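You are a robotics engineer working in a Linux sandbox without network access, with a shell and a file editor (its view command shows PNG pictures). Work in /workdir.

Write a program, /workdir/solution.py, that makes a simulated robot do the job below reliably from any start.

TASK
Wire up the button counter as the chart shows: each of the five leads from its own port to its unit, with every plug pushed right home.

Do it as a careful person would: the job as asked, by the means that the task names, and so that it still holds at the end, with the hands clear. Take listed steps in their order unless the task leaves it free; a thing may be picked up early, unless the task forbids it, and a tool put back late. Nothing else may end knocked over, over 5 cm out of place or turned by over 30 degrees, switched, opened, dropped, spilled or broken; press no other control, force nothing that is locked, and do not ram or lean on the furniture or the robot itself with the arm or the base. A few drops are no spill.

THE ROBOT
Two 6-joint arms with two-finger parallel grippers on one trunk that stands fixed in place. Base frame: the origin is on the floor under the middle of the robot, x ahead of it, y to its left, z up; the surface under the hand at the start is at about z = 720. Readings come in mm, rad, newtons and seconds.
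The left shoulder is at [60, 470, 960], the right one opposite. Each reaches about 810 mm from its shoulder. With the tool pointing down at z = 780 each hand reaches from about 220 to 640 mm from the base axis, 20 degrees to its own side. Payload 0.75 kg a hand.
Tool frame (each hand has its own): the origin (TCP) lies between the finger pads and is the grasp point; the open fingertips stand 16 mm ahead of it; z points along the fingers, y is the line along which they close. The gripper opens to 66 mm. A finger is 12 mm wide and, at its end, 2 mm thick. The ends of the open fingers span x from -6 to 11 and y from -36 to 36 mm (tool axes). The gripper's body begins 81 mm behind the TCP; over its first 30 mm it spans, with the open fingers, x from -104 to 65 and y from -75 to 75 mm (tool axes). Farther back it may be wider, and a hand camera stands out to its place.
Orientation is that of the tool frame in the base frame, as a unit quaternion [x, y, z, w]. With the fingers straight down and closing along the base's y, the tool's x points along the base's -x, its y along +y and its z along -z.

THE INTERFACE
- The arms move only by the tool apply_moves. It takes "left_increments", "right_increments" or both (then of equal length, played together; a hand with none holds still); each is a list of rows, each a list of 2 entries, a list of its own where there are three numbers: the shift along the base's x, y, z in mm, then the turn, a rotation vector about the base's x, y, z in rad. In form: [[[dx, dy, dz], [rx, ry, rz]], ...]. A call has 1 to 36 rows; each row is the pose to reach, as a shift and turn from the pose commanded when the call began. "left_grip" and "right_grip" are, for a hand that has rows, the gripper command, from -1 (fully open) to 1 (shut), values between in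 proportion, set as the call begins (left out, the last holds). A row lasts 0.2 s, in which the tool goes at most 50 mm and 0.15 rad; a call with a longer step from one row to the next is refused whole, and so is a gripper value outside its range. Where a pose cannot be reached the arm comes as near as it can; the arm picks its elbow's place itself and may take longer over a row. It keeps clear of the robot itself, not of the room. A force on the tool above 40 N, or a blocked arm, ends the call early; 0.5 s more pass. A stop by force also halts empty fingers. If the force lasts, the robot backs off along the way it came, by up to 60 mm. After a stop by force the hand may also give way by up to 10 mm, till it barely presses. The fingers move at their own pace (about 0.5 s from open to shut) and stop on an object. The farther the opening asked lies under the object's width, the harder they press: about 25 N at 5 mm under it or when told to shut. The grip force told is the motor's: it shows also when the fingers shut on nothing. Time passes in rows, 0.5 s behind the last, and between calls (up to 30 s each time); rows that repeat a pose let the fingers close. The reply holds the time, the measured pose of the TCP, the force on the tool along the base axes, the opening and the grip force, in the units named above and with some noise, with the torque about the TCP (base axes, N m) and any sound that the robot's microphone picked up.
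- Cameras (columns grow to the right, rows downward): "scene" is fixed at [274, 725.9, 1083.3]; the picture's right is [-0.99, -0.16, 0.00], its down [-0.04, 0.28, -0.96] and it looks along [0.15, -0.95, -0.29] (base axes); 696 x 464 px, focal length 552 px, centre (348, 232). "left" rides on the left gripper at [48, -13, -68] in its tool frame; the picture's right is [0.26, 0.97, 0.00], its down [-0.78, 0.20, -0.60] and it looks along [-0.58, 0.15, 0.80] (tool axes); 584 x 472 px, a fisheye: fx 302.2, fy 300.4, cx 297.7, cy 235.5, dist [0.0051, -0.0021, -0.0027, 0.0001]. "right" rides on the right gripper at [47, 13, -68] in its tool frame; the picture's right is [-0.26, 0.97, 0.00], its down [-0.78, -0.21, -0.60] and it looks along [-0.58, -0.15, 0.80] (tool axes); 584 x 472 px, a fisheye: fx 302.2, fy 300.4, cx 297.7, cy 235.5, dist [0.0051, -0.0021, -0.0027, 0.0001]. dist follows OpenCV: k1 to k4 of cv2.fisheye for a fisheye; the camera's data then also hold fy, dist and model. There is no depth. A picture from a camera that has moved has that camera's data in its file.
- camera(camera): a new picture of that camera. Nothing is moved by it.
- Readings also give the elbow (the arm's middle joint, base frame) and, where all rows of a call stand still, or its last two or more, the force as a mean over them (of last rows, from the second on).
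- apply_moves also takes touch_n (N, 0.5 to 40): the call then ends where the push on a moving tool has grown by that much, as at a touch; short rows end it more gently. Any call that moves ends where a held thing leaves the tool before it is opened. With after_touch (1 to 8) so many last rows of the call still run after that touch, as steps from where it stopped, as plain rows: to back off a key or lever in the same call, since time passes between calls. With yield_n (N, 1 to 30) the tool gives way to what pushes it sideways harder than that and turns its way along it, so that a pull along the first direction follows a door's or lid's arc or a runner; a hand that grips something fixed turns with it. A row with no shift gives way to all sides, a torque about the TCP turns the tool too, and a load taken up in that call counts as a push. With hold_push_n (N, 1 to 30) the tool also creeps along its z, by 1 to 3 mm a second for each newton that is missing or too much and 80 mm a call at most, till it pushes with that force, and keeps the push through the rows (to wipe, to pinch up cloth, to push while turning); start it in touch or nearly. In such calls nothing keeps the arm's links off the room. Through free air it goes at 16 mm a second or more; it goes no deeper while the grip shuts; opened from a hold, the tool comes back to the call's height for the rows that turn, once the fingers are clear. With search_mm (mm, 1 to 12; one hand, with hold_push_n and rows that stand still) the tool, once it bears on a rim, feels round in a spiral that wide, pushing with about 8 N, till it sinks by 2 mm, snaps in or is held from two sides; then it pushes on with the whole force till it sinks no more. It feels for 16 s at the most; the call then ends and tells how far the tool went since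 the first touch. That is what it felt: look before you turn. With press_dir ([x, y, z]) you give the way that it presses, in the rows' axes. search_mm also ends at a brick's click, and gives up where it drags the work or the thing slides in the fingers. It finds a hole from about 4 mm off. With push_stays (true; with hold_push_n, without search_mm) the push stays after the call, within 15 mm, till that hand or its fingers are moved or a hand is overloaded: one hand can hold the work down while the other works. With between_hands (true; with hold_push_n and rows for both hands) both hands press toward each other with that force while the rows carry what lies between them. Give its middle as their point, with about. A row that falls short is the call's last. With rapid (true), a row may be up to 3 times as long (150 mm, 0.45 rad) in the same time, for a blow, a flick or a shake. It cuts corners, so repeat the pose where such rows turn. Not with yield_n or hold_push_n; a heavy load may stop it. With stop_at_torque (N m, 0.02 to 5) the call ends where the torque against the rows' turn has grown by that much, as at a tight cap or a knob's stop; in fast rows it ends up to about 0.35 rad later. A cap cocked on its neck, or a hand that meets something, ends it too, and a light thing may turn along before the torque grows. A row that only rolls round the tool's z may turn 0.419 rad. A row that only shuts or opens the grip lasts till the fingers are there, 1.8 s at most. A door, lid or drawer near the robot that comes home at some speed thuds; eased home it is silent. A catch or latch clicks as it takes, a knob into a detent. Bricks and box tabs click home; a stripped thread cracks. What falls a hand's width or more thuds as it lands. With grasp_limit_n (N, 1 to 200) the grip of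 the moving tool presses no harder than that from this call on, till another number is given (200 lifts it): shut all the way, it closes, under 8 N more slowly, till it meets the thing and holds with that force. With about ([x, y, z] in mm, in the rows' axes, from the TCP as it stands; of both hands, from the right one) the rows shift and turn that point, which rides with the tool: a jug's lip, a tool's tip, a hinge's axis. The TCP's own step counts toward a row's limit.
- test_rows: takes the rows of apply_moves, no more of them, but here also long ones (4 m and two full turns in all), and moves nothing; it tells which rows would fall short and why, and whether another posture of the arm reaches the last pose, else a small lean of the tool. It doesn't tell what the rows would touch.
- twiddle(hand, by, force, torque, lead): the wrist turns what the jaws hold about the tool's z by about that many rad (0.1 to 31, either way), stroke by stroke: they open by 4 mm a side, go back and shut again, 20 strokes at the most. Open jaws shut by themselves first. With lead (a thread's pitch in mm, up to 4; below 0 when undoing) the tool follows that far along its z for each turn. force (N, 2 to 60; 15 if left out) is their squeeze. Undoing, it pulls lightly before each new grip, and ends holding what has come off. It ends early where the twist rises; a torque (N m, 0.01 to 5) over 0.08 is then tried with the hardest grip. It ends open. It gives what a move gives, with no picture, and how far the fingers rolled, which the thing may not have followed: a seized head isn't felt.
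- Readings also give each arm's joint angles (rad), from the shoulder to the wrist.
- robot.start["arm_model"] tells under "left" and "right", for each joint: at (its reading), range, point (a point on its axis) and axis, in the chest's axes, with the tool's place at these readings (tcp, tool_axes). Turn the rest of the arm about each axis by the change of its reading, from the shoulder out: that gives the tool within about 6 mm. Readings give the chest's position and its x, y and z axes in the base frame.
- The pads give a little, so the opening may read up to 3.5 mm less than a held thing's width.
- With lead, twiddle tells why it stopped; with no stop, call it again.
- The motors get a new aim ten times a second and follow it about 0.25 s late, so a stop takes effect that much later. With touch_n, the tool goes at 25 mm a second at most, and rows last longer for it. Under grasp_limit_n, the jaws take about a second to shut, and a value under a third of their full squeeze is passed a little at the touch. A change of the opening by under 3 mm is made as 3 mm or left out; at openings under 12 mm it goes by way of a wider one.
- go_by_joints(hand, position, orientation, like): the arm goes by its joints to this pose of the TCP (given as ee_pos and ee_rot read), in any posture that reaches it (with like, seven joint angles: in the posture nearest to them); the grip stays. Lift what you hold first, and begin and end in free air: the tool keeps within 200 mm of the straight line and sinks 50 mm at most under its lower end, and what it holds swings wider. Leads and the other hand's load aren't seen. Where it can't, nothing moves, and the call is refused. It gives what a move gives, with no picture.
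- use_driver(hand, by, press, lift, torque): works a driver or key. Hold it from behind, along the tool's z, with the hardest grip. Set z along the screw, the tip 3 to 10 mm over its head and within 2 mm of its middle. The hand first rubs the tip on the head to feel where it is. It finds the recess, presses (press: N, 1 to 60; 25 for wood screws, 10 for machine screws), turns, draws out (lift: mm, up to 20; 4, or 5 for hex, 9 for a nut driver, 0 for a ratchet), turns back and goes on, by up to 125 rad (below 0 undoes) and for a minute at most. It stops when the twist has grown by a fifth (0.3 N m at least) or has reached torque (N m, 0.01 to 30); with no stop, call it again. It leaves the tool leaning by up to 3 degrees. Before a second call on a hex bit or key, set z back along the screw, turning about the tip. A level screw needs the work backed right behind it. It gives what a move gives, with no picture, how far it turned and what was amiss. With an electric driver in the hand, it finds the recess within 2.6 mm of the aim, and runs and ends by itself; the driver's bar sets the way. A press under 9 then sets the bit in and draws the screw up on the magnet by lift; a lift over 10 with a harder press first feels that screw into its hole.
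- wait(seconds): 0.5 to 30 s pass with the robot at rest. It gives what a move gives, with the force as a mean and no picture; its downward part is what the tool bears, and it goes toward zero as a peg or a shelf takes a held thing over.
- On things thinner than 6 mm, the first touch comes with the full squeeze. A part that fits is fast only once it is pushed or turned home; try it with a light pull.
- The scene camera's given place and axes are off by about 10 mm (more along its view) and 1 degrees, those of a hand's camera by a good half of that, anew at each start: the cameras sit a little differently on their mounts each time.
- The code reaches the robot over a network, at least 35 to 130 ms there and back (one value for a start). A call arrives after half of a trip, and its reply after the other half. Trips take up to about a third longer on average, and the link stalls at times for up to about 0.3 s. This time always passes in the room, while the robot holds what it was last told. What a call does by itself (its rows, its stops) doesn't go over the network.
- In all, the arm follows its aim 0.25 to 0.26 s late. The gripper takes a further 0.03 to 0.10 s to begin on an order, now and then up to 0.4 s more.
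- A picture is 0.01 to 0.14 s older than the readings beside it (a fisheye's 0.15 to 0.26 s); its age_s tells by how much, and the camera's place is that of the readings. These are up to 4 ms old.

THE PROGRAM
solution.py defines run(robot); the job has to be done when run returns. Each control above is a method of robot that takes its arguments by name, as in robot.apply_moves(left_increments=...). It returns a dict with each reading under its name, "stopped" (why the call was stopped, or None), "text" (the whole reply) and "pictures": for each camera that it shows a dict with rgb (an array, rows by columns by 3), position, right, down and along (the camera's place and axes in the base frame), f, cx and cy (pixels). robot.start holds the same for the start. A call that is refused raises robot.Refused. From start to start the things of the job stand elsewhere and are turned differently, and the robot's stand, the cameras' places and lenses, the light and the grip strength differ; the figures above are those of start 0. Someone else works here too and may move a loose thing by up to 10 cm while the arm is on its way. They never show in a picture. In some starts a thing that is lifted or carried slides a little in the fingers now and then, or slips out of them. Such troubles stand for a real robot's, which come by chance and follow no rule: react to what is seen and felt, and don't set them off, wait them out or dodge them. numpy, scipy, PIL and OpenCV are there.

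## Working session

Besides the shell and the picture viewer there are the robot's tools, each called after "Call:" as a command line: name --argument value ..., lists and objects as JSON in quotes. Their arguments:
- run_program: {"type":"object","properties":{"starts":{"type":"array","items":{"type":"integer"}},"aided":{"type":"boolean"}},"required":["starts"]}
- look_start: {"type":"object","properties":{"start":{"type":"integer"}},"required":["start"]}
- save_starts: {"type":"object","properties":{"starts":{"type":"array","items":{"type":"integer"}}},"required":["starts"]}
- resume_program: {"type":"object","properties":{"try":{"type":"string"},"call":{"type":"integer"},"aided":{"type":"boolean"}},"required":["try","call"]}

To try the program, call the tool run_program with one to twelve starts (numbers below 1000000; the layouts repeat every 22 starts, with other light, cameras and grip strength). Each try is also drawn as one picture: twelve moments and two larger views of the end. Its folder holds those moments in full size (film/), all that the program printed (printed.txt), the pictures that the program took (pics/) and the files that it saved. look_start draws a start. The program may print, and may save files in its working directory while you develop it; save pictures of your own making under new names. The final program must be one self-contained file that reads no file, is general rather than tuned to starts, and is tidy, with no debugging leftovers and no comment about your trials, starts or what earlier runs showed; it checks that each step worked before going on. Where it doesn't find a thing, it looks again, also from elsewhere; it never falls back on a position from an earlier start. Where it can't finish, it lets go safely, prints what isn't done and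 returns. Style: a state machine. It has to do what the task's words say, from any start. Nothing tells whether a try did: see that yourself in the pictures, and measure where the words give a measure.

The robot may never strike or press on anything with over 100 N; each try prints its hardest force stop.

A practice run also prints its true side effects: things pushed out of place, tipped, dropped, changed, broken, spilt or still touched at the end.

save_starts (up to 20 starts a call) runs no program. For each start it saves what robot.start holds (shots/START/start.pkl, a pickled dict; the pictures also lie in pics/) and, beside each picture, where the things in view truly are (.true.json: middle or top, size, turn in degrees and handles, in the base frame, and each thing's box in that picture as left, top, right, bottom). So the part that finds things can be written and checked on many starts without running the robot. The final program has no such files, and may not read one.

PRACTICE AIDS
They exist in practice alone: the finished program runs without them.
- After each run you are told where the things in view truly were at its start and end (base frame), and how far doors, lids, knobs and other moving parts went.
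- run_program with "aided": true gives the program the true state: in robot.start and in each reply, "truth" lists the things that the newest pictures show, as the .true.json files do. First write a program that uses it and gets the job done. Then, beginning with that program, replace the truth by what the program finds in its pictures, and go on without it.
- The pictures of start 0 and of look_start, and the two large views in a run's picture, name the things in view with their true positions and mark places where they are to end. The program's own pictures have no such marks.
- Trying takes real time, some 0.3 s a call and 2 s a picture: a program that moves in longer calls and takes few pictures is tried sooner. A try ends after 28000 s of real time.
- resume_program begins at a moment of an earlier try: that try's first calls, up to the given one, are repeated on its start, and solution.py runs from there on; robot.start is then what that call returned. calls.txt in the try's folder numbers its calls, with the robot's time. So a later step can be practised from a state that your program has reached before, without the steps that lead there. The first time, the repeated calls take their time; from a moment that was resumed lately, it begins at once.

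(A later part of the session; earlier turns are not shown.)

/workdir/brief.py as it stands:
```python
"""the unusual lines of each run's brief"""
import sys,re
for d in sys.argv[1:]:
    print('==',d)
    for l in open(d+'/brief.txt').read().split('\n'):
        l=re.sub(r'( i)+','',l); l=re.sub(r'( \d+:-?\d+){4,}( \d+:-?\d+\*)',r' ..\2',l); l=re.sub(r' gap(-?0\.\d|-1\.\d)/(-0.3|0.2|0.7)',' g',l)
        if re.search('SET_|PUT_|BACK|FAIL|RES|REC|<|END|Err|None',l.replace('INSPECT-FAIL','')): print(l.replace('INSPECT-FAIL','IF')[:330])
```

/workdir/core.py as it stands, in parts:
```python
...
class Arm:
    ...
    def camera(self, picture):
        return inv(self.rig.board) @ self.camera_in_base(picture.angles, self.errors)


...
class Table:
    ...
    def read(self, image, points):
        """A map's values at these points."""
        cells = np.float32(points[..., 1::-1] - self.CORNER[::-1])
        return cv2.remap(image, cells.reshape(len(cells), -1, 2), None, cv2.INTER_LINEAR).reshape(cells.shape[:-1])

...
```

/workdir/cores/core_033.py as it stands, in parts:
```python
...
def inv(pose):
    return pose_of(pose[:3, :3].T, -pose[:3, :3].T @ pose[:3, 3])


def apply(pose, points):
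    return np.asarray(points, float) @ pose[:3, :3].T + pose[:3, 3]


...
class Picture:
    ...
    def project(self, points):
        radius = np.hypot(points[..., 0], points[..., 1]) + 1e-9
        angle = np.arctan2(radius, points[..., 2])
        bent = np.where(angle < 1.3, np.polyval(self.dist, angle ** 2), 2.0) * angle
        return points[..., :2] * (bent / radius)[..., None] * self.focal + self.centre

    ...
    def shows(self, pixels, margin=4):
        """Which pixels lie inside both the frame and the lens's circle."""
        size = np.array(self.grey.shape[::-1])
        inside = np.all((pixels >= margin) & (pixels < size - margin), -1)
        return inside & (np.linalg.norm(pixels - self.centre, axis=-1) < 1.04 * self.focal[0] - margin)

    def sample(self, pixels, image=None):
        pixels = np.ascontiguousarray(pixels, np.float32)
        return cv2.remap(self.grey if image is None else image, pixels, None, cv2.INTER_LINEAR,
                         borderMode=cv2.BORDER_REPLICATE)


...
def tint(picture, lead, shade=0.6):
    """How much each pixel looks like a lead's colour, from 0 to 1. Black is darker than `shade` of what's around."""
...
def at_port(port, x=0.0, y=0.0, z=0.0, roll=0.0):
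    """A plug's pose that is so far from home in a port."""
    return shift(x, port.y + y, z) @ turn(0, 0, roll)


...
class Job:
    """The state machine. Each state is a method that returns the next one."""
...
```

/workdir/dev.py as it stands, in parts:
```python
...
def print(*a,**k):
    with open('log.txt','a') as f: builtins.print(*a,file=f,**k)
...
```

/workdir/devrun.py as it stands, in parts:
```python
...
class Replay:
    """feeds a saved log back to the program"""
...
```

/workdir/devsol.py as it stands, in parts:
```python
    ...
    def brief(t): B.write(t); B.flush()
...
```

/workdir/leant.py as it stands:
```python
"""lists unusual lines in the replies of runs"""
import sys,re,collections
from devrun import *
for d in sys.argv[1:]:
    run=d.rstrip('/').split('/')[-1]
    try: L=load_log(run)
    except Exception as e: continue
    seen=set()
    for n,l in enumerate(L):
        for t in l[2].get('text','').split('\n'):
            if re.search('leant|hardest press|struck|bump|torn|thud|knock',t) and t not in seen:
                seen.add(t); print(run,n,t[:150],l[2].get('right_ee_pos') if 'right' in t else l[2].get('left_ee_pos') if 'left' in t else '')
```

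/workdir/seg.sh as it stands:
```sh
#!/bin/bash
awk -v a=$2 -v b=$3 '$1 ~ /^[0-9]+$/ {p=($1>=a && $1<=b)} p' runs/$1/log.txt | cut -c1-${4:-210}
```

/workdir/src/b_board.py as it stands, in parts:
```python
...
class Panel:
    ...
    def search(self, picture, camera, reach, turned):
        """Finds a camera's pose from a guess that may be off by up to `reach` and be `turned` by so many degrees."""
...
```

```bash
cd /workdir && python brief.py runs/033_* && python leant.py runs/033_*; cat devrun.py; ls runs/033_start227 runs/033_start227/pics | head -20; ls -d runs/*resum* runs/028* 2>/dev/null; ls runs/028_start18
```

```text
== runs/033_start221
 125 yel(-81,88,67) r(15,26)>START: w12.1 h.78 4:2 7:2 8:3 11:2 BACK_OFF h.83 .. 10:16* 10:17 g IF
 172 gre(-176,133,95) r(15,26)>PRINT: w16.0 h.91 4:3 7:3 8:3 11:3 14:3 BACK_OFF h.93 4:2 7:2 8:2 11:2 BACK_OFF h.91 4:2 7:2 8:2 11:2 BACK_OFF h.96 .. 16:11* 16:11 g
 404 blu(-163,-87,-93) r(11,4,0,0,5.2) move: w12.5 DRAPED416 PUT_BACK
 424 red(-129,-99,-77) r(86,4,0,0,-0.3)s109 move: w2.7 <436 stoppedn row 3 (right hand): the held > PUT_BACK RECOVER
 445 red(-132,-97,-71)? r(122,4,0,0,-0.3)s110 move: w3.1 SET_DOWN
 560 check g w12.1 RESEAT 10:12 13:12 13:12 g
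 575 check g g w12.1 RESEAT 13:17 16:17 16:18 g
 592 check g w12.1 RESEAT 10:14 13:14 13:14 g
 607 check g w16.0 RESEAT 16:11 19:11 19:11 g
 622 check gap1.5/0.7 w12.1 RESEAT 10:10 13:10 13:10 g
 637 check g g g w12.1 RESEAT 13:16 16:16 16:16 gap1.5/-0.3
 657 check gap1.0/-0.3 w12.1 RESEAT 10:31 13:32 13:32 g
END calls 673 cpu 64 wall 1494 missing []
== runs/033_start225
  68 gre(-62,139,82) r(15,34,-10,0,0.7)>PRINT: w16.0 SET_DOWN
  95 gre(-243,144,101) r(15,34)>PRINT: w15.8 h.78 4:3 7:3 8:3 11:3 14:3 BACK_OFF h.78 4:2 7:2 8:3 11:3 14:3 BACK_OFF h.80 4:2 7:2 8:2 11:2 BACK_OFF h.80 .. 13:11* 13:11 g
END calls 509 cpu 44 wall 1151 missing []
== runs/033_start227
  70 gre(-39,156,82)? r(182,18,0,0,-0.3)s109 move: w2.3 SET_DOWN IF
 336 red(-119,-133,-104) r(11,18)>FEEDER: w11.8 <350 blocked> PUT_BACK
 360 gre(-34,37,38)? r(86,4,0,0,-0.3)s110 move: w2.0 <374 blocked> SET_DOWN PUT_BACK
 451 check g w12.0 RESEAT 13:11 16:11 16:11 g
 466 check g w15.9 RESEAT 16:10 19:10 19:10 g
 481 check g w12.0 RESEAT 13:18 16:18 g
 495 check g w12.0 RESEAT 13:14 16:15 16:15 g
 510 check g gap1.1/0.7 w12.0 RESEAT 13:11 16:11 16:11 g
 527 check g g w11.8 RESEAT 10:18 g
 542 check gap1.0/-0.3 w11.8 RESEAT 13:15 16:15 16:15 gap2.2/-0.3
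 558 check g w12.0 RESEAT 10:29 13:30 13:30 gap1.1/-0.3
END calls 574 cpu 60 wall 1400 missing []
"""logging proxy for experiments"""
import pickle, numpy as np, builtins, time, traceback
np.set_printoptions(precision=2,suppress=True,linewidth=220)
def log(*a,**k):
    with open('log.txt','a') as f: builtins.print(*a,file=f,**k)
class Proxy:
    def __init__(s,r): s.r=r; s.start=r.start; s.Refused=r.Refused; s.n=0; s.truth={}; s.out=open('log.pkl','wb'); pickle.dump(('start',{},r.start),s.out); s.last=r.start; s.note(r.start)
    def note(s,rep):
        if rep.get('truth'): s.truth=rep['truth']
    def __getattr__(s,name):
        f=getattr(s.r,name)
        def call(**k):
            s.n+=1; rep=f(**k); s.note(rep); pickle.dump((name,k,rep),s.out)
            if name!='camera': s.last=rep
            return rep
        return call
    def extra(s): return [x for x in s.last['text'].split('\n') if not x.startswith(('left','right','chest','time'))]
    def save(s): s.out.close()
def load_log(run):
    L=[]
    with open(f'/workdir/runs/{run}/log.pkl','rb') as f:
        try:
            while True: L.append(pickle.load(f))
        except EOFError: pass
    return L[0] if isinstance(L[0],list) else L
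class Replay:
    """feeds a saved log back to the program"""
    class Refused(Exception): pass
    def __init__(s,run): s.L=load_log(run); s.start=s.L[0][2]; s.n=0
    def __getattr__(s,name):
        def call(**k):
            s.n+=1; assert s.L[s.n][0]==name,(s.n,name,s.L[s.n][0]); return s.L[s.n][2]
        return call
runs/033_start227:
brief.txt
calls.txt
film
film.png
log.pkl
log.txt
pics
printed.txt
solution.py

runs/033_start227/pics:
000_left.json
000_left.png
000_right.json
000_right.png
000_scene.json
000_scene.png
004_right.json
004_right.png
runs/028_start18
calls.txt
film.png
printed.txt
solution.py
```

```bash
cd /workdir && cat > solution.py <<'E'
def run(robot):
    robot.camera(camera="right")
E
awk '{printf "%s ", ($3=="s"?($4=="camera"?"C":"m"):"?")} NR%100==0{print " <-"NR, $2}' runs/032_start227/calls.txt | tr -d ' ' ; ls runs/033_start227/pics | sed -n '7,20p'; grep -n camera runs/033_start227/calls.txt | head -4
```

```text
mmCmCmCmCmCmCmmCmCmCmCmCmCmCmCmmCmCmmCmmmmmmmmCmCmCmmmmmmmmmmmmmCmCmCmCmmCmCmmmmmmmmmmmmCmmCmmmmmmmC<-100161.8
mCmCmmmmmmmmmmmmCmCmCmCmmCmmmmmmmCmCmCmmmmmmmmmmmmmmmmmCmmCmCmmCmmmmmmmCmmmmmCmCmCmmCmCmCmmCmmmmmmmm<-200312.9
CmCmCmmmmmmmmmmmmmmCmCmCmCmCmmCmmmmmmmCmCmCmmmmmmmmmmmmmmmmmmmCmCmCmmCmmCmmmmmmmCmCmCmmmmmmmmmmmmmmC<-300479.8
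mCmCmmCmmCmCmmmmmmmmmmmCmCmCmmCmCmmmmmmmmmmmmmCmmCmmCmmCmmmmmmmCmCmCmmmmmmmmmmmmCmCmmCmmmmmmmCmmmmmC<-400638.6
mmCmmmmmmmCmCmCmmmmmmmmmmmmmCmmCmCmmCmmmmmmmCmCmCmmmmmmmmmmmmmCmCmmmmmmmmmmmmmCmmCmmCmCmmmmmmmmmmmmm<-500794.2
CmCmmCmCmmmmmmmmmmmmCmmCmmmmmmmCmmmmmmCmmCmmmmmmmCmCmCmmmmmmmmmmmmmmmmmCmCmmmmmmmmmCmCmmmmmmmmmmmmmm<-600937.0
mCmCmmmmmmCmCmmmmmmmmmmmmCmCmmmmmmmmmCmCmmmmmmmmmmmmmmmCmCmmmmmmmmmmmmmmmCmCmmmmmmmmmmmmCmCmmmmmmmmm<-7001052.4
mmmmCmmCmmCmmCmmmmmmmCmCmmmmmCmCmmCmmmmmmmCmCmCmmmmmmmmmmmmmmmCmCmmmmmmmmmmmmCmCmmmmmmmmmmmmCmCmmmmm<-8001208.8
mmmmmmmCmCmmmmmmmmmmmmCmCmmmmmmmmmCmmmCmCmmCmmmmmmmmCmmmmmmCmCmCmCmCmCmCmCmCmCmmCmmCmCmCmCmCmCmCmmCm<-9001362.7
mCmmmmmmmmmmmmCmCmCmCmCmCmCmCmCmCmCmCmCmmCmmCmCmCmCmCmCmCmmCmmCmmmmmmmmmmmmCmCmCmCmCmCmCmCmCmmCmmCmC<-10001542.7
mCmCmCmCmCmCmCmmCmmCmmmmmmmmmmmmCmCmCmCmCmCmCmCmCmCmCmmCmmCmCmCmCmCmmCmmCmCmCmCmCmCmCmmCmmCmmmmmmmmm<-11001731.5
mmmCmCmCmCmCmmmmmmmmmmmmmCmCmmmmmmmmmmmmmCmCmmmmmmmmmmmmCmmCmmmmmmmmmmmmCmCmmmmmmmmmmmmCm004_right.json
004_right.png
007_right.json
007_right.png
009_right.json
009_right.png
012_right.json
012_right.png
014_right.json
014_right.png
017_right.json
017_right.png
021_left.json
021_left.png
3:3 5.8 s camera
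5:5 14.0 s camera
7:7 18.6 s camera
9:9 22.1 s camera
```

Call:
resume_program --try "032_start227" --call 1189

```text
start 227: the program ran to its end; ended at 1873 s after 1 calls; force stops 0; side effects: none; picture: runs/034_start227/film.png
truly, at the start (base frame, mm): blue lead middle [447.0, 65.0, 722.0]; blue plug middle [451.0, 251.0, 726.0], turned -1.0 degrees; blue plug middle [443.0, -121.0, 726.0], turned 178.0 degrees; red lead middle [423.0, -22.0, 723.0]; red plug middle [416.0, 251.0, 726.0], turned 3.0 degrees; red plug middle [408.0, -295.0, 726.0], turned 177.0 degrees; black lead middle [427.0, -228.0, 722.0]; black plug middle [398.0, 73.0, 726.0], turned 5.0 degrees; black plug middle [444.0, -530.0, 726.0], turned -176.0 degrees; green lead middle [465.0, -183.0, 723.0]; green plug middle [507.0, 56.0, 726.0], turned -7.0 degrees; green plug middle [423.0, -422.0, 726.0], turned 166.0 degrees; yellow lead middle [501.0, -230.0, 723.0]; yellow plug middle [475.0, -56.0, 727.0], turned 14.0 degrees; yellow plug middle [516.0, -405.0, 726.0], turned -174.0 degrees; new sieve middle [387.0, 390.0, 733.0], turned -90.0 degrees
truly, at the end (base frame, mm): blue lead middle [461.0, 3.0, 749.0]; blue plug middle [533.0, 95.0, 766.0], turned -96.0 degrees; blue plug middle [533.0, -20.0, 766.0], turned -90.0 degrees; red lead middle [457.0, 61.0, 740.0]; red plug middle [541.0, 245.0, 766.0], turned -90.0 degrees; red plug middle [541.0, -60.0, 766.0], turned 89.0 degrees; black lead middle [446.0, -245.0, 735.0]; black plug middle [531.0, -100.0, 766.0], turned -91.0 degrees; black plug middle [531.0, -475.0, 766.0], turned -90.0 degrees; green lead middle [488.0, -194.0, 765.0]; green plug middle [480.0, -58.0, 755.0], turned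 -82.0 degrees; green plug middle [530.0, -368.0, 766.0], turned -90.0 degrees; yellow lead middle [438.0, -226.0, 744.0]; yellow plug middle [533.0, -180.0, 766.0], turned -90.0 degrees; yellow plug middle [533.0, -268.0, 766.0], turned -90.0 degrees; new sieve middle [387.0, 390.0, 733.0], turned -90.0 degrees
```

```bash
cd /workdir && ls runs/034_start227 runs/034_start227/* | head -50
```

```text
runs/034_start227/calls.txt
runs/034_start227/film.png
runs/034_start227/printed.txt
runs/034_start227/solution.py

runs/034_start227:
calls.txt
film
film.png
pics
printed.txt
solution.py

runs/034_start227/film:
00_0s.png
01_54s.png
02_106s.png
03_170s.png
04_272s.png
05_424s.png
06_692s.png
07_852s.png
08_1052s.png
09_1299s.png
10_1599s.png
11_1873s.png

runs/034_start227/pics:
1259_right.json
1259_right.png
```

```bash
cd /workdir && python - <<'E'
import cv2,glob,numpy as np
fs=sorted(glob.glob('runs/034_start227/film/*.png'))
print(cv2.imread(fs[0]).shape)
ims=[]
for f in fs[4:]:
    im=cv2.imread(f); h,w=im.shape[:2]
    c=im[int(h*.25):int(h*.8),int(w*.3):int(w*.75)]
    c=cv2.resize(c,(470,int(470*c.shape[0]/c.shape[1])),interpolation=cv2.INTER_CUBIC)
    cv2.putText(c,f.split('/')[-1],(5,15),0,0.5,(0,0,255),1); ims.append(c)
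ims.append(np.zeros_like(ims[0]))
cv2.imwrite('tmp/f.png',np.vstack([np.hstack(ims[i:i+3]) for i in (0,3,6)]))
E
```

```text
(400, 640, 3)
```

View /workdir/tmp/f.png

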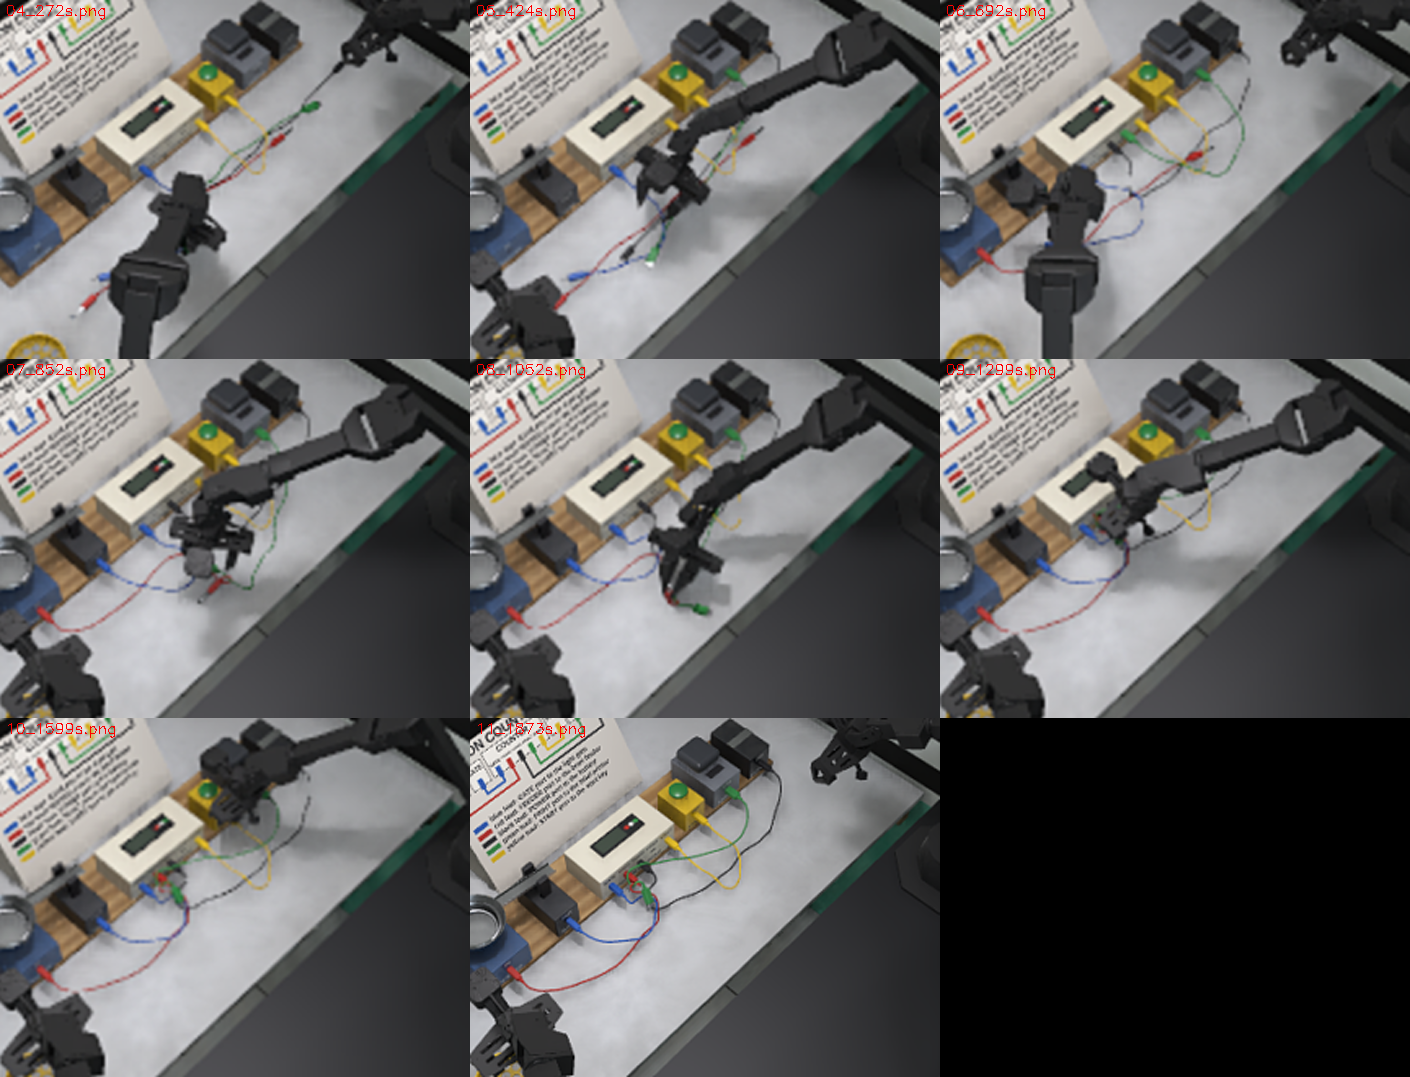

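```bash
cd /workdir && cat > aimstat.py <<'E'
"""which aim got each plug in"""
import sys,re,collections
S=collections.defaultdict(list)
for d in sys.argv[1:]:
    for l in open(d+'/brief.txt').read().split('\n'):
        m=re.match(r'\s*\d+ (\w\w\w)\(.*?\)\?? ([rl])\(.*?\).*?>(.*?):',l)
        if m and ' 4:' in l:
            S[m[1],m[3],m[2]].append('%d%s'%(l.count('BACK_OFF'),'' if '*' in l else 'x'))
for k in sorted(S): print(k,' '.join(S[k]))
E
python aimstat.py runs/027_* runs/031_* runs/033_*; ./seg.sh 033_start225 95 150 150 | grep -v "^ *[0-9]* \(line_up\|back_off\|enter\)"; ./seg.sh 033_start221 172 230 150 | grep -v "^ *[0-9]* \(line_up\|back_off\|enter\)"
```

```text
('bla', 'POWER', 'l') 0 0 0
('bla', 'POWER', 'r') 0 0 0 0 0 0 0 0 0 0 0 0 0 0 0 0
('bla', 'battery', 'r') 0 0 0 0 0 0 0 0 0 0 0 0 0 0 0 0 0 0 0 0
('blu', 'GATE', 'l') 0 0 0 0
('blu', 'GATE', 'r') 0 0 0 0 0 1x 0 0 0 0 0 0 0 0 0 0 0
('blu', 'light g', 'l') 0 0 0 0 0 0 0 0 0 0 0 0 0 0 0 0 0 0 0 0
('gre', 'PRINT', 'r') 0 0 0 0 0 3 1 0 1 0 0 0 3 3 0
('gre', 'label p', 'r') 0 0 0 0 0 0 0 0 0 0 0 1x 0 0 0 3 0 0 0 0 0
('red', 'FEEDER', 'l') 0
('red', 'FEEDER', 'r') 0 0 0 0 0 0 0 0 0 0 0 0 0 0 0 0 0
('red', 'bowl fe', 'l') 0 0 0 0 0 0 0 0 0 0 0 0 0 0 0 0 0 0 0 0
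('yel', 'START', 'r') 0 3 0 0 0 0 0 0 0 0 0 0 0 1 0 0 0 1 0 0
('yel', 'start k', 'r') 0 0 0 0 0 0 0 0 0 0 0 0 0 0 0 0 0 0 0 0
  95 choose   -> approach green [-247, 160, -39, 101, -3, 0] 1.83 right (15, 34, 0, 0, 0.7) PRINT direct slide [  4. -20.] err [-0.8, 5.3, -0.5, 0.4, 
  95 approach -> grasp 
      shut 15.8 26.6
  98 grasp    -> lift w 15.8/26 err [-0.2  3.3  0.   0.7  0. ] roll 0 pads [-19.6   0.    1.2]
 102 lift     -> present 
      held share 0.78 moved [-2.  -0.3 -0.9 -0.3 -0.1  0. ]
 106 present  -> line_up w 15.8/27 err [ 2.3 -0.1 -1.8 -0.3  0.7] roll 0 pads [-17.6   0.2   2.1]
      F 4s [ 3.  -1.4  1.9] err [ 3.2 -0.3 -2.7 -0.2  0.7] [-9.6 -5.2  2.2]  
      F 7s [ 3.2 -0.3  1.4] err [ 3.4 -0.3 -2.1  0.2  0.1] [-14.3  -7.8   2.3]  
      F 8s [ 3.2 -0.2  1.2] err [ 3.4 -1.1 -2.1 -0.4  0.4] [-17.3  -7.2   5.2]  
      F 11w [ 3.3 -0.1  1. ] err [ 3.5 -1.  -2.6 -0.2 -0.1] [-15.9  -1.7   4.1]  
      F 14w [ 3.4 -0.   0.8] err [ 3.6 -1.  -2.8  0.  -0.1] [-17.1   1.1   3.9]  
      held share 0.78 moved [-0.4 -0.1  0.3 -0.4 -0.1  0. ]
 128 present  -> line_up w 15.8/27 err [ 1.9 -0.2 -1.6 -0.4  0.7] roll 0 pads [-17.2   0.2   1.8]
      F 4s [ 2.4 -2.   2.5] err [ 2.6  0.2 -2.  -0.4  0.1] [-8.3 -4.   1.8]  
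      F 7s [ 2.4 -1.6  2. ] err [ 2.6 -0.5 -2.4 -0.2  0.2] [-11.7  -4.4   3.7]  
      F 8s [ 2.5 -1.5  2. ] err [ 2.7 -0.4 -2.4 -0.3  0.2] [-15.   -7.9   4.1]  
      F 11w [ 2.7 -1.   1.2] err [ 2.9 -0.8 -2.3 -0.5  1.1] [-13.    0.    2.9]  
      F 14w [ 2.7 -1.   1. ] err [ 2.9 -0.8 -2.4 -0.4  0.2] [-16.7   0.4   3.8]  
      held share 0.80 moved [-0.4  0.2  0.2  0.2 -0.2  0. ]
 141 present  -> line_up w 15.8/26 err [ 2.5 -0.4 -1.9 -0.1  0.7] roll 0 pads [-16.8   0.1   1.6]
      F 4s [ 2.2 -1.   2.5] err [ 2.4 -0.9 -2.  -0.2  0.1] [-8.6 -4.7  2. ]  
      F 7s [ 2.3 -0.9  2.3] err [ 2.5 -0.9 -2.1 -0.1  0.3] [-13.9  -5.2   3.1]  
      F 8s [ 2.4 -0.8  2.3] err [ 2.6 -0.8 -2.1  0.   0.3] [-15.8  -5.9   3.3]  
      F 11w [ 2.4 -0.8  2.2] err [ 2.6 -0.8 -2.3 -0.1  0. ] [-13.9   1.    2.4]  
 172 choose   -> approach green [-179, 150, -40, 96, 1, 2] 1.98 right (15, 26, 0, 0, 0.7) PRINT direct slide [  2. -20.] err [-0.2, 2.3, -1.6, -0.1, -
 172 approach -> grasp 
      shut 16.0 28.2
 175 grasp    -> lift w 16.0/28 err [-0.2  0.4 -1.   0.5 -2. ] roll 0 pads [-16.8   0.    1.5]
 179 lift     -> present 
      held share 0.91 moved [-0.3  1.4 -0.3  0.4  2.4  0. ]
 183 present  -> line_up w 16.0/27 err [ 2.2 -0.4 -0.5  0.5  0.2] roll 0 pads [-16.5  -1.3   1.1]
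      F 4s [ 2.6 -0.5  2. ] err [ 2.8  0.5 -1.7  0.   0.6] [-11.3  -6.2   4.2]  
      F 7s [ 2.7 -0.5  1.7] err [ 2.9 -0.5 -1.9  0.2  0.9] [-15.8  -6.2   3.8]  
      F 8s [ 2.7 -0.3  1.4] err [ 2.9 -0.4 -2.   0.4  1.1] [-17.   -5.6   4.3]  
      F 11w [ 2.7 -0.3  1.3] err [ 2.9 -0.3 -1.2  0.2  1. ] [-16.9  -4.1   3.9]  
      F 14w [ 2.9 -0.4  1.2] err [ 3.1 -0.5 -1.3  0.1  1. ] [-18.9  -4.1   4. ]  
      held share 0.93 moved [-0.4  0.1  0.4 -0.1 -0.4 -0. ]
 205 present  -> line_up w 16.0/27 err [ 1.6 -0.1  0.3  0.1  0.5] roll 0 pads [-16.1  -1.4   0.8]
      F 4s [ 2.2 -0.   2.4] err [ 2.4 -0.1 -1.1  0.1  0.9] [-9.  -4.1  3.1]  
      F 7s [2.4 0.1 2.2] err [ 2.6 -0.  -1.3  0.2  0. ] [-18.   -6.    4.3]  
      F 8s [ 2.5 -0.   2. ] err [ 2.7  0.1 -1.5  0.7  0.9] [-18.2  -5.6   6.2]  
      F 11w [2.5 0.7 1.6] err [ 2.7 -0.4 -0.9  0.   0.1] [-16.   -2.3   5.5]  
      held share 0.91 moved [-0.4 -0.1  0.3 -0.2 -0.4 -0. ]
 226 present  -> line_up w 16.0/27 err [ 1.8 -0.2  0.3 -0.3  0.2] roll 0 pads [-15.8  -1.4   0.6]
      F 4s [ 1.8 -0.7  2.5] err [ 2.   0.4 -0.9 -0.2  0.2] [-10.2  -4.    3.4]  
      F 7s [ 2.  -0.7  2.3] err [ 2.2 -0.6 -1.1  0.7  0.2] [-19.   -7.7   4.4]  
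      F 8s [ 2.  -0.5  2.2] err [ 2.2 -0.5 -1.2  0.1  0.2] [-17.1  -7.    4. ]  
      F 11w [ 2.2 -0.3  2.1] err [ 2.5 -0.3 -1.2 -0.1  0.4] [-20.5  -5.6   5.5]  
```

```bash
cd /workdir && cat > aimstat2.py <<'E'
"""believed and true place of the tip at the first light press, by outcome"""
import sys,re,collections,numpy as np
np.set_printoptions(precision=1,suppress=True,linewidth=200)
R=collections.defaultdict(list)
for d in sys.argv[1:]:
    L=open(d+'/log.txt').read().split('\n'); cur=None; miss=0
    for i,l in enumerate(L):
        m=re.search(r'choose +-> approach (\w+) .*? (right|left) \((.*?)\) (.*?) (direct|move)',l)
        if m: cur=(m[1],m[4],m[2]); miss=0; lean=m[3].split(',')[1]
        m=re.search(r'F 4s \[(.*?)\] err \[(.*?)\]',l)
        if m and 'nan' not in l:
            tip=np.array(m[1].split(),float); err=np.array(m[2].split(),float)
            nxt=next(x for x in L[i:] if re.search(r'(enter +-> back_off|push +->)',x))
            ok='release' in nxt
            R[cur].append((miss,ok,*tip,*(tip-err[:3])[1:],err[4],float(lean))); miss+=1
for k in sorted(R):
    A=np.array(R[k],float); F=A[A[:,0]==0]
    print(k,len(F),'tip',F[:,3:5].mean(0),'sd',F[:,3:5].std(0),'true',F[:,5:7].mean(0),'sd',F[:,5:7].std(0))
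for k in sorted(R):
    if k[0]=='green':
        A=np.array(R[k],float); print(k); print(' | '.join('%d%s x%.1f y%.1f z%.1f'%(a[0],'+' if a[1] else '-',a[2],a[3],a[4]) for a in A))
E
python aimstat2.py runs/027_* runs/031_* runs/033_*
```

```text
('black', 'POWER', 'left') 4 tip [0.5 1.3] sd [0.8 0.4] true [0.9 1.1] sd [0.8 1.1]
('black', 'POWER', 'right') 16 tip [-0.7  1.4] sd [0.8 0.6] true [-0.7  1.6] sd [0.7 1.3]
('black', 'battery', 'right') 20 tip [-0.4  1.2] sd [0.3 0.4] true [-0.2  1.3] sd [0.4 0.6]
('blue', 'GATE', 'left') 4 tip [0.3 0.5] sd [0.4 0.4] true [0.5 1.1] sd [0.3 0.6]
('blue', 'GATE', 'right') 17 tip [-0.6  1.1] sd [0.8 0.8] true [-1.2  1.8] sd [1.  0.9]
('blue', 'light gate', 'left') 20 tip [0.6 1.1] sd [0.6 0.8] true [0.4 1.7] sd [0.7 1. ]
('green', 'PRINT', 'right') 20 tip [-0.8  1.5] sd [0.6 0.7] true [-0.9  2.2] sd [0.7 1.4]
('green', 'label printer', 'right') 21 tip [-0.1  1. ] sd [0.4 0.4] true [-0.2  1.2] sd [0.5 0.8]
('red', 'FEEDER', 'left') 1 tip [-0.1  0.9] sd [0. 0.] true [-0.1  2.7] sd [0. 0.]
('red', 'FEEDER', 'right') 19 tip [-0.4  1.5] sd [1.1 1. ] true [-0.4  2. ] sd [1.1 2. ]
('red', 'bowl feeder', 'left') 20 tip [0.5 0.8] sd [0.7 0.6] true [0.3 1.7] sd [0.6 0.9]
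('yellow', 'START', 'right') 20 tip [-0.3  0.9] sd [0.4 1. ] true [0.  1.8] sd [0.3 1.2]
('yellow', 'start key', 'right') 20 tip [-0.3  1. ] sd [0.4 0.6] true [-0.1  1.3] sd [0.4 0.8]
('green', 'PRINT', 'right')
0+ x2.0 y-0.3 z0.7 | 0+ x1.1 y0.5 z1.8 | 0+ x1.8 y-1.7 z1.0 | 0+ x1.3 y-0.8 z1.3 | 0+ x1.8 y-0.5 z1.6 | 0- x2.9 y-1.5 z2.7 | 1- x2.4 y-0.7 z2.0 | 2- x1.8 y-0.4 z3.3 | 3+ x2.8 y-1.3 z-0.4 | 0- x0.5 y-1.3 z0.2 | 1+ x2.3 y-0.6 z1.2 | 0+ x2.2 y-1.2 z1.4 | 0- x1.4 y-1.7 z2.4 | 1+ x2.3 y-0.8 z1.0 | 0- x1.0 y-1.2 z1.3 | 1- x0.6 y-1.8 z2.2 | 2- x0.8 y0.6 z2.3 | 3+ x2.2 y-1.1 z0.2 | 0+ x0.9 y-1.7 z2.6 | 0+ x2.8 y-0.3 z0.8 | 0+ x2.0 y-1.6 z1.3 | 0+ x1.9 y-0.7 z1.7 | 0+ x0.2 y-0.1 z1.6 | 0+ x1.8 y-0.1 z1.4 | 0+ x2.2 y-0.4 z-0.0 | 0- x2.6 y-0.5 z2.0 | 1- x2.2 y-0.0 z2.4 | 2- x1.8 y-0.7 z2.5 | 3+ x1.8 y-1.8 z0.9 | 0- x3.0 y-1.4 z1.9 | 1- x2.4 y-2.0 z2.5 | 2- x2.2 y-1.0 z2.5 | 3+ x2.7 y-2.0 z-0.9 | 0+ x1.7 y-0.5 z1.4
('green', 'label printer', 'right')
0+ x1.0 y-0.3 z1.1 | 0+ x1.9 y0.3 z1.2 | 0+ x0.2 y-0.3 z1.0 | 0+ x1.7 y0.0 z1.0 | 0+ x2.5 y-0.1 z1.2 | 0+ x1.9 y-0.1 z1.2 | 0+ x2.0 y0.2 z0.5 | 0+ x1.6 y0.3 z0.5 | 0+ x1.8 y0.1 z0.5 | 0+ x1.4 y0.3 z1.3 | 0+ x1.9 y-0.1 z1.1 | 0- x1.4 y-0.3 z0.6 | 0+ x1.0 y0.5 z0.4 | 0+ x1.4 y-0.0 z0.7 | 0+ x1.4 y0.4 z0.7 | 0- x0.4 y0.1 z1.8 | 1- x0.3 y0.4 z1.2 | 2- x0.6 y0.3 z2.7 | 3+ x2.5 y-0.4 z0.5 | 0+ x1.5 y-1.3 z1.4 | 0+ x2.3 y0.2 z1.1 | 0+ x2.0 y-0.5 z1.5 | 0+ x2.8 y-0.0 z0.8 | 0+ x2.2 y-0.6 z0.9
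```

```bash
cd /workdir && cat > tempty.py <<'E'
"""colour seen at seated and empty ports in the table pictures of logged runs"""
import sys,importlib.util,collections,pickle
from devrun import *
spec=importlib.util.spec_from_file_location('c','cores/core_033.py'); c=importlib.util.module_from_spec(spec); spec.loader.exec_module(c)
out=[]
for run in sys.argv[1:]:
    r=Replay(run); j=c.Job(r); up=j.table.update
    def update(picture,camera,wanted):
        for lead in c.LEADS:
            for port in lead.ports:
                P=c.apply(c.inv(camera)@c.at_port(port),[[[-b,0,0] for b in range(8,30,3)]]); px=picture.project(P)
                if picture.shows(px).all() and picture.sample(px,picture.free).min()>0.5:
                    out.append((run,r.n,lead.colour,port.name,port not in wanted[lead],float(picture.sample(px,c.tint(picture,lead)).mean()),float(np.linalg.norm(P[0,0]))))
        up(picture,camera,wanted)
    j.table.update=update
    try: j.run()
    except Exception as e: print('stopped',repr(e))
    del r,j
S=collections.defaultdict(list)
for o in out: S[o[2:5]].append(o[5])
for k in sorted(S): print(k,len(S[k]),np.percentile(S[k],[0,5,50,95,100]).round(2))
print([o for o in out if o[4] and o[5]<0.3])
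E
python tempty.py 033_start227 033_start225 033_start221
```

```text
All five leads are plugged in.
All five leads are plugged in.
All five leads are plugged in.
('black', 'POWER', False) 23 [0.   0.   0.05 0.17 0.26]
('black', 'POWER', True) 11 [0.65 0.67 1.   1.   1.  ]
('black', 'battery', False) 15 [0.07 0.12 0.53 0.83 0.95]
('black', 'battery', True) 4 [1. 1. 1. 1. 1.]
('blue', 'GATE', False) 12 [0. 0. 0. 0. 0.]
('blue', 'GATE', True) 3 [1. 1. 1. 1. 1.]
('blue', 'light gate', False) 21 [0. 0. 0. 0. 0.]
('blue', 'light gate', True) 11 [1. 1. 1. 1. 1.]
('green', 'PRINT', False) 33 [0. 0. 0. 0. 0.]
('green', 'PRINT', True) 11 [1. 1. 1. 1. 1.]
('green', 'label printer', False) 14 [0. 0. 0. 0. 0.]
('green', 'label printer', True) 2 [1. 1. 1. 1. 1.]
('red', 'FEEDER', False) 16 [0. 0. 0. 0. 0.]
('red', 'FEEDER', True) 1 [1. 1. 1. 1. 1.]
('red', 'bowl feeder', False) 23 [0. 0. 0. 0. 0.]
('red', 'bowl feeder', True) 4 [1. 1. 1. 1. 1.]
('yellow', 'START', False) 19 [0.   0.   0.   0.04 0.07]
('yellow', 'START', True) 22 [1. 1. 1. 1. 1.]
('yellow', 'start key', False) 11 [0.04 0.2  0.61 0.95 0.97]
('yellow', 'start key', True) 24 [1. 1. 1. 1. 1.]
[]
```

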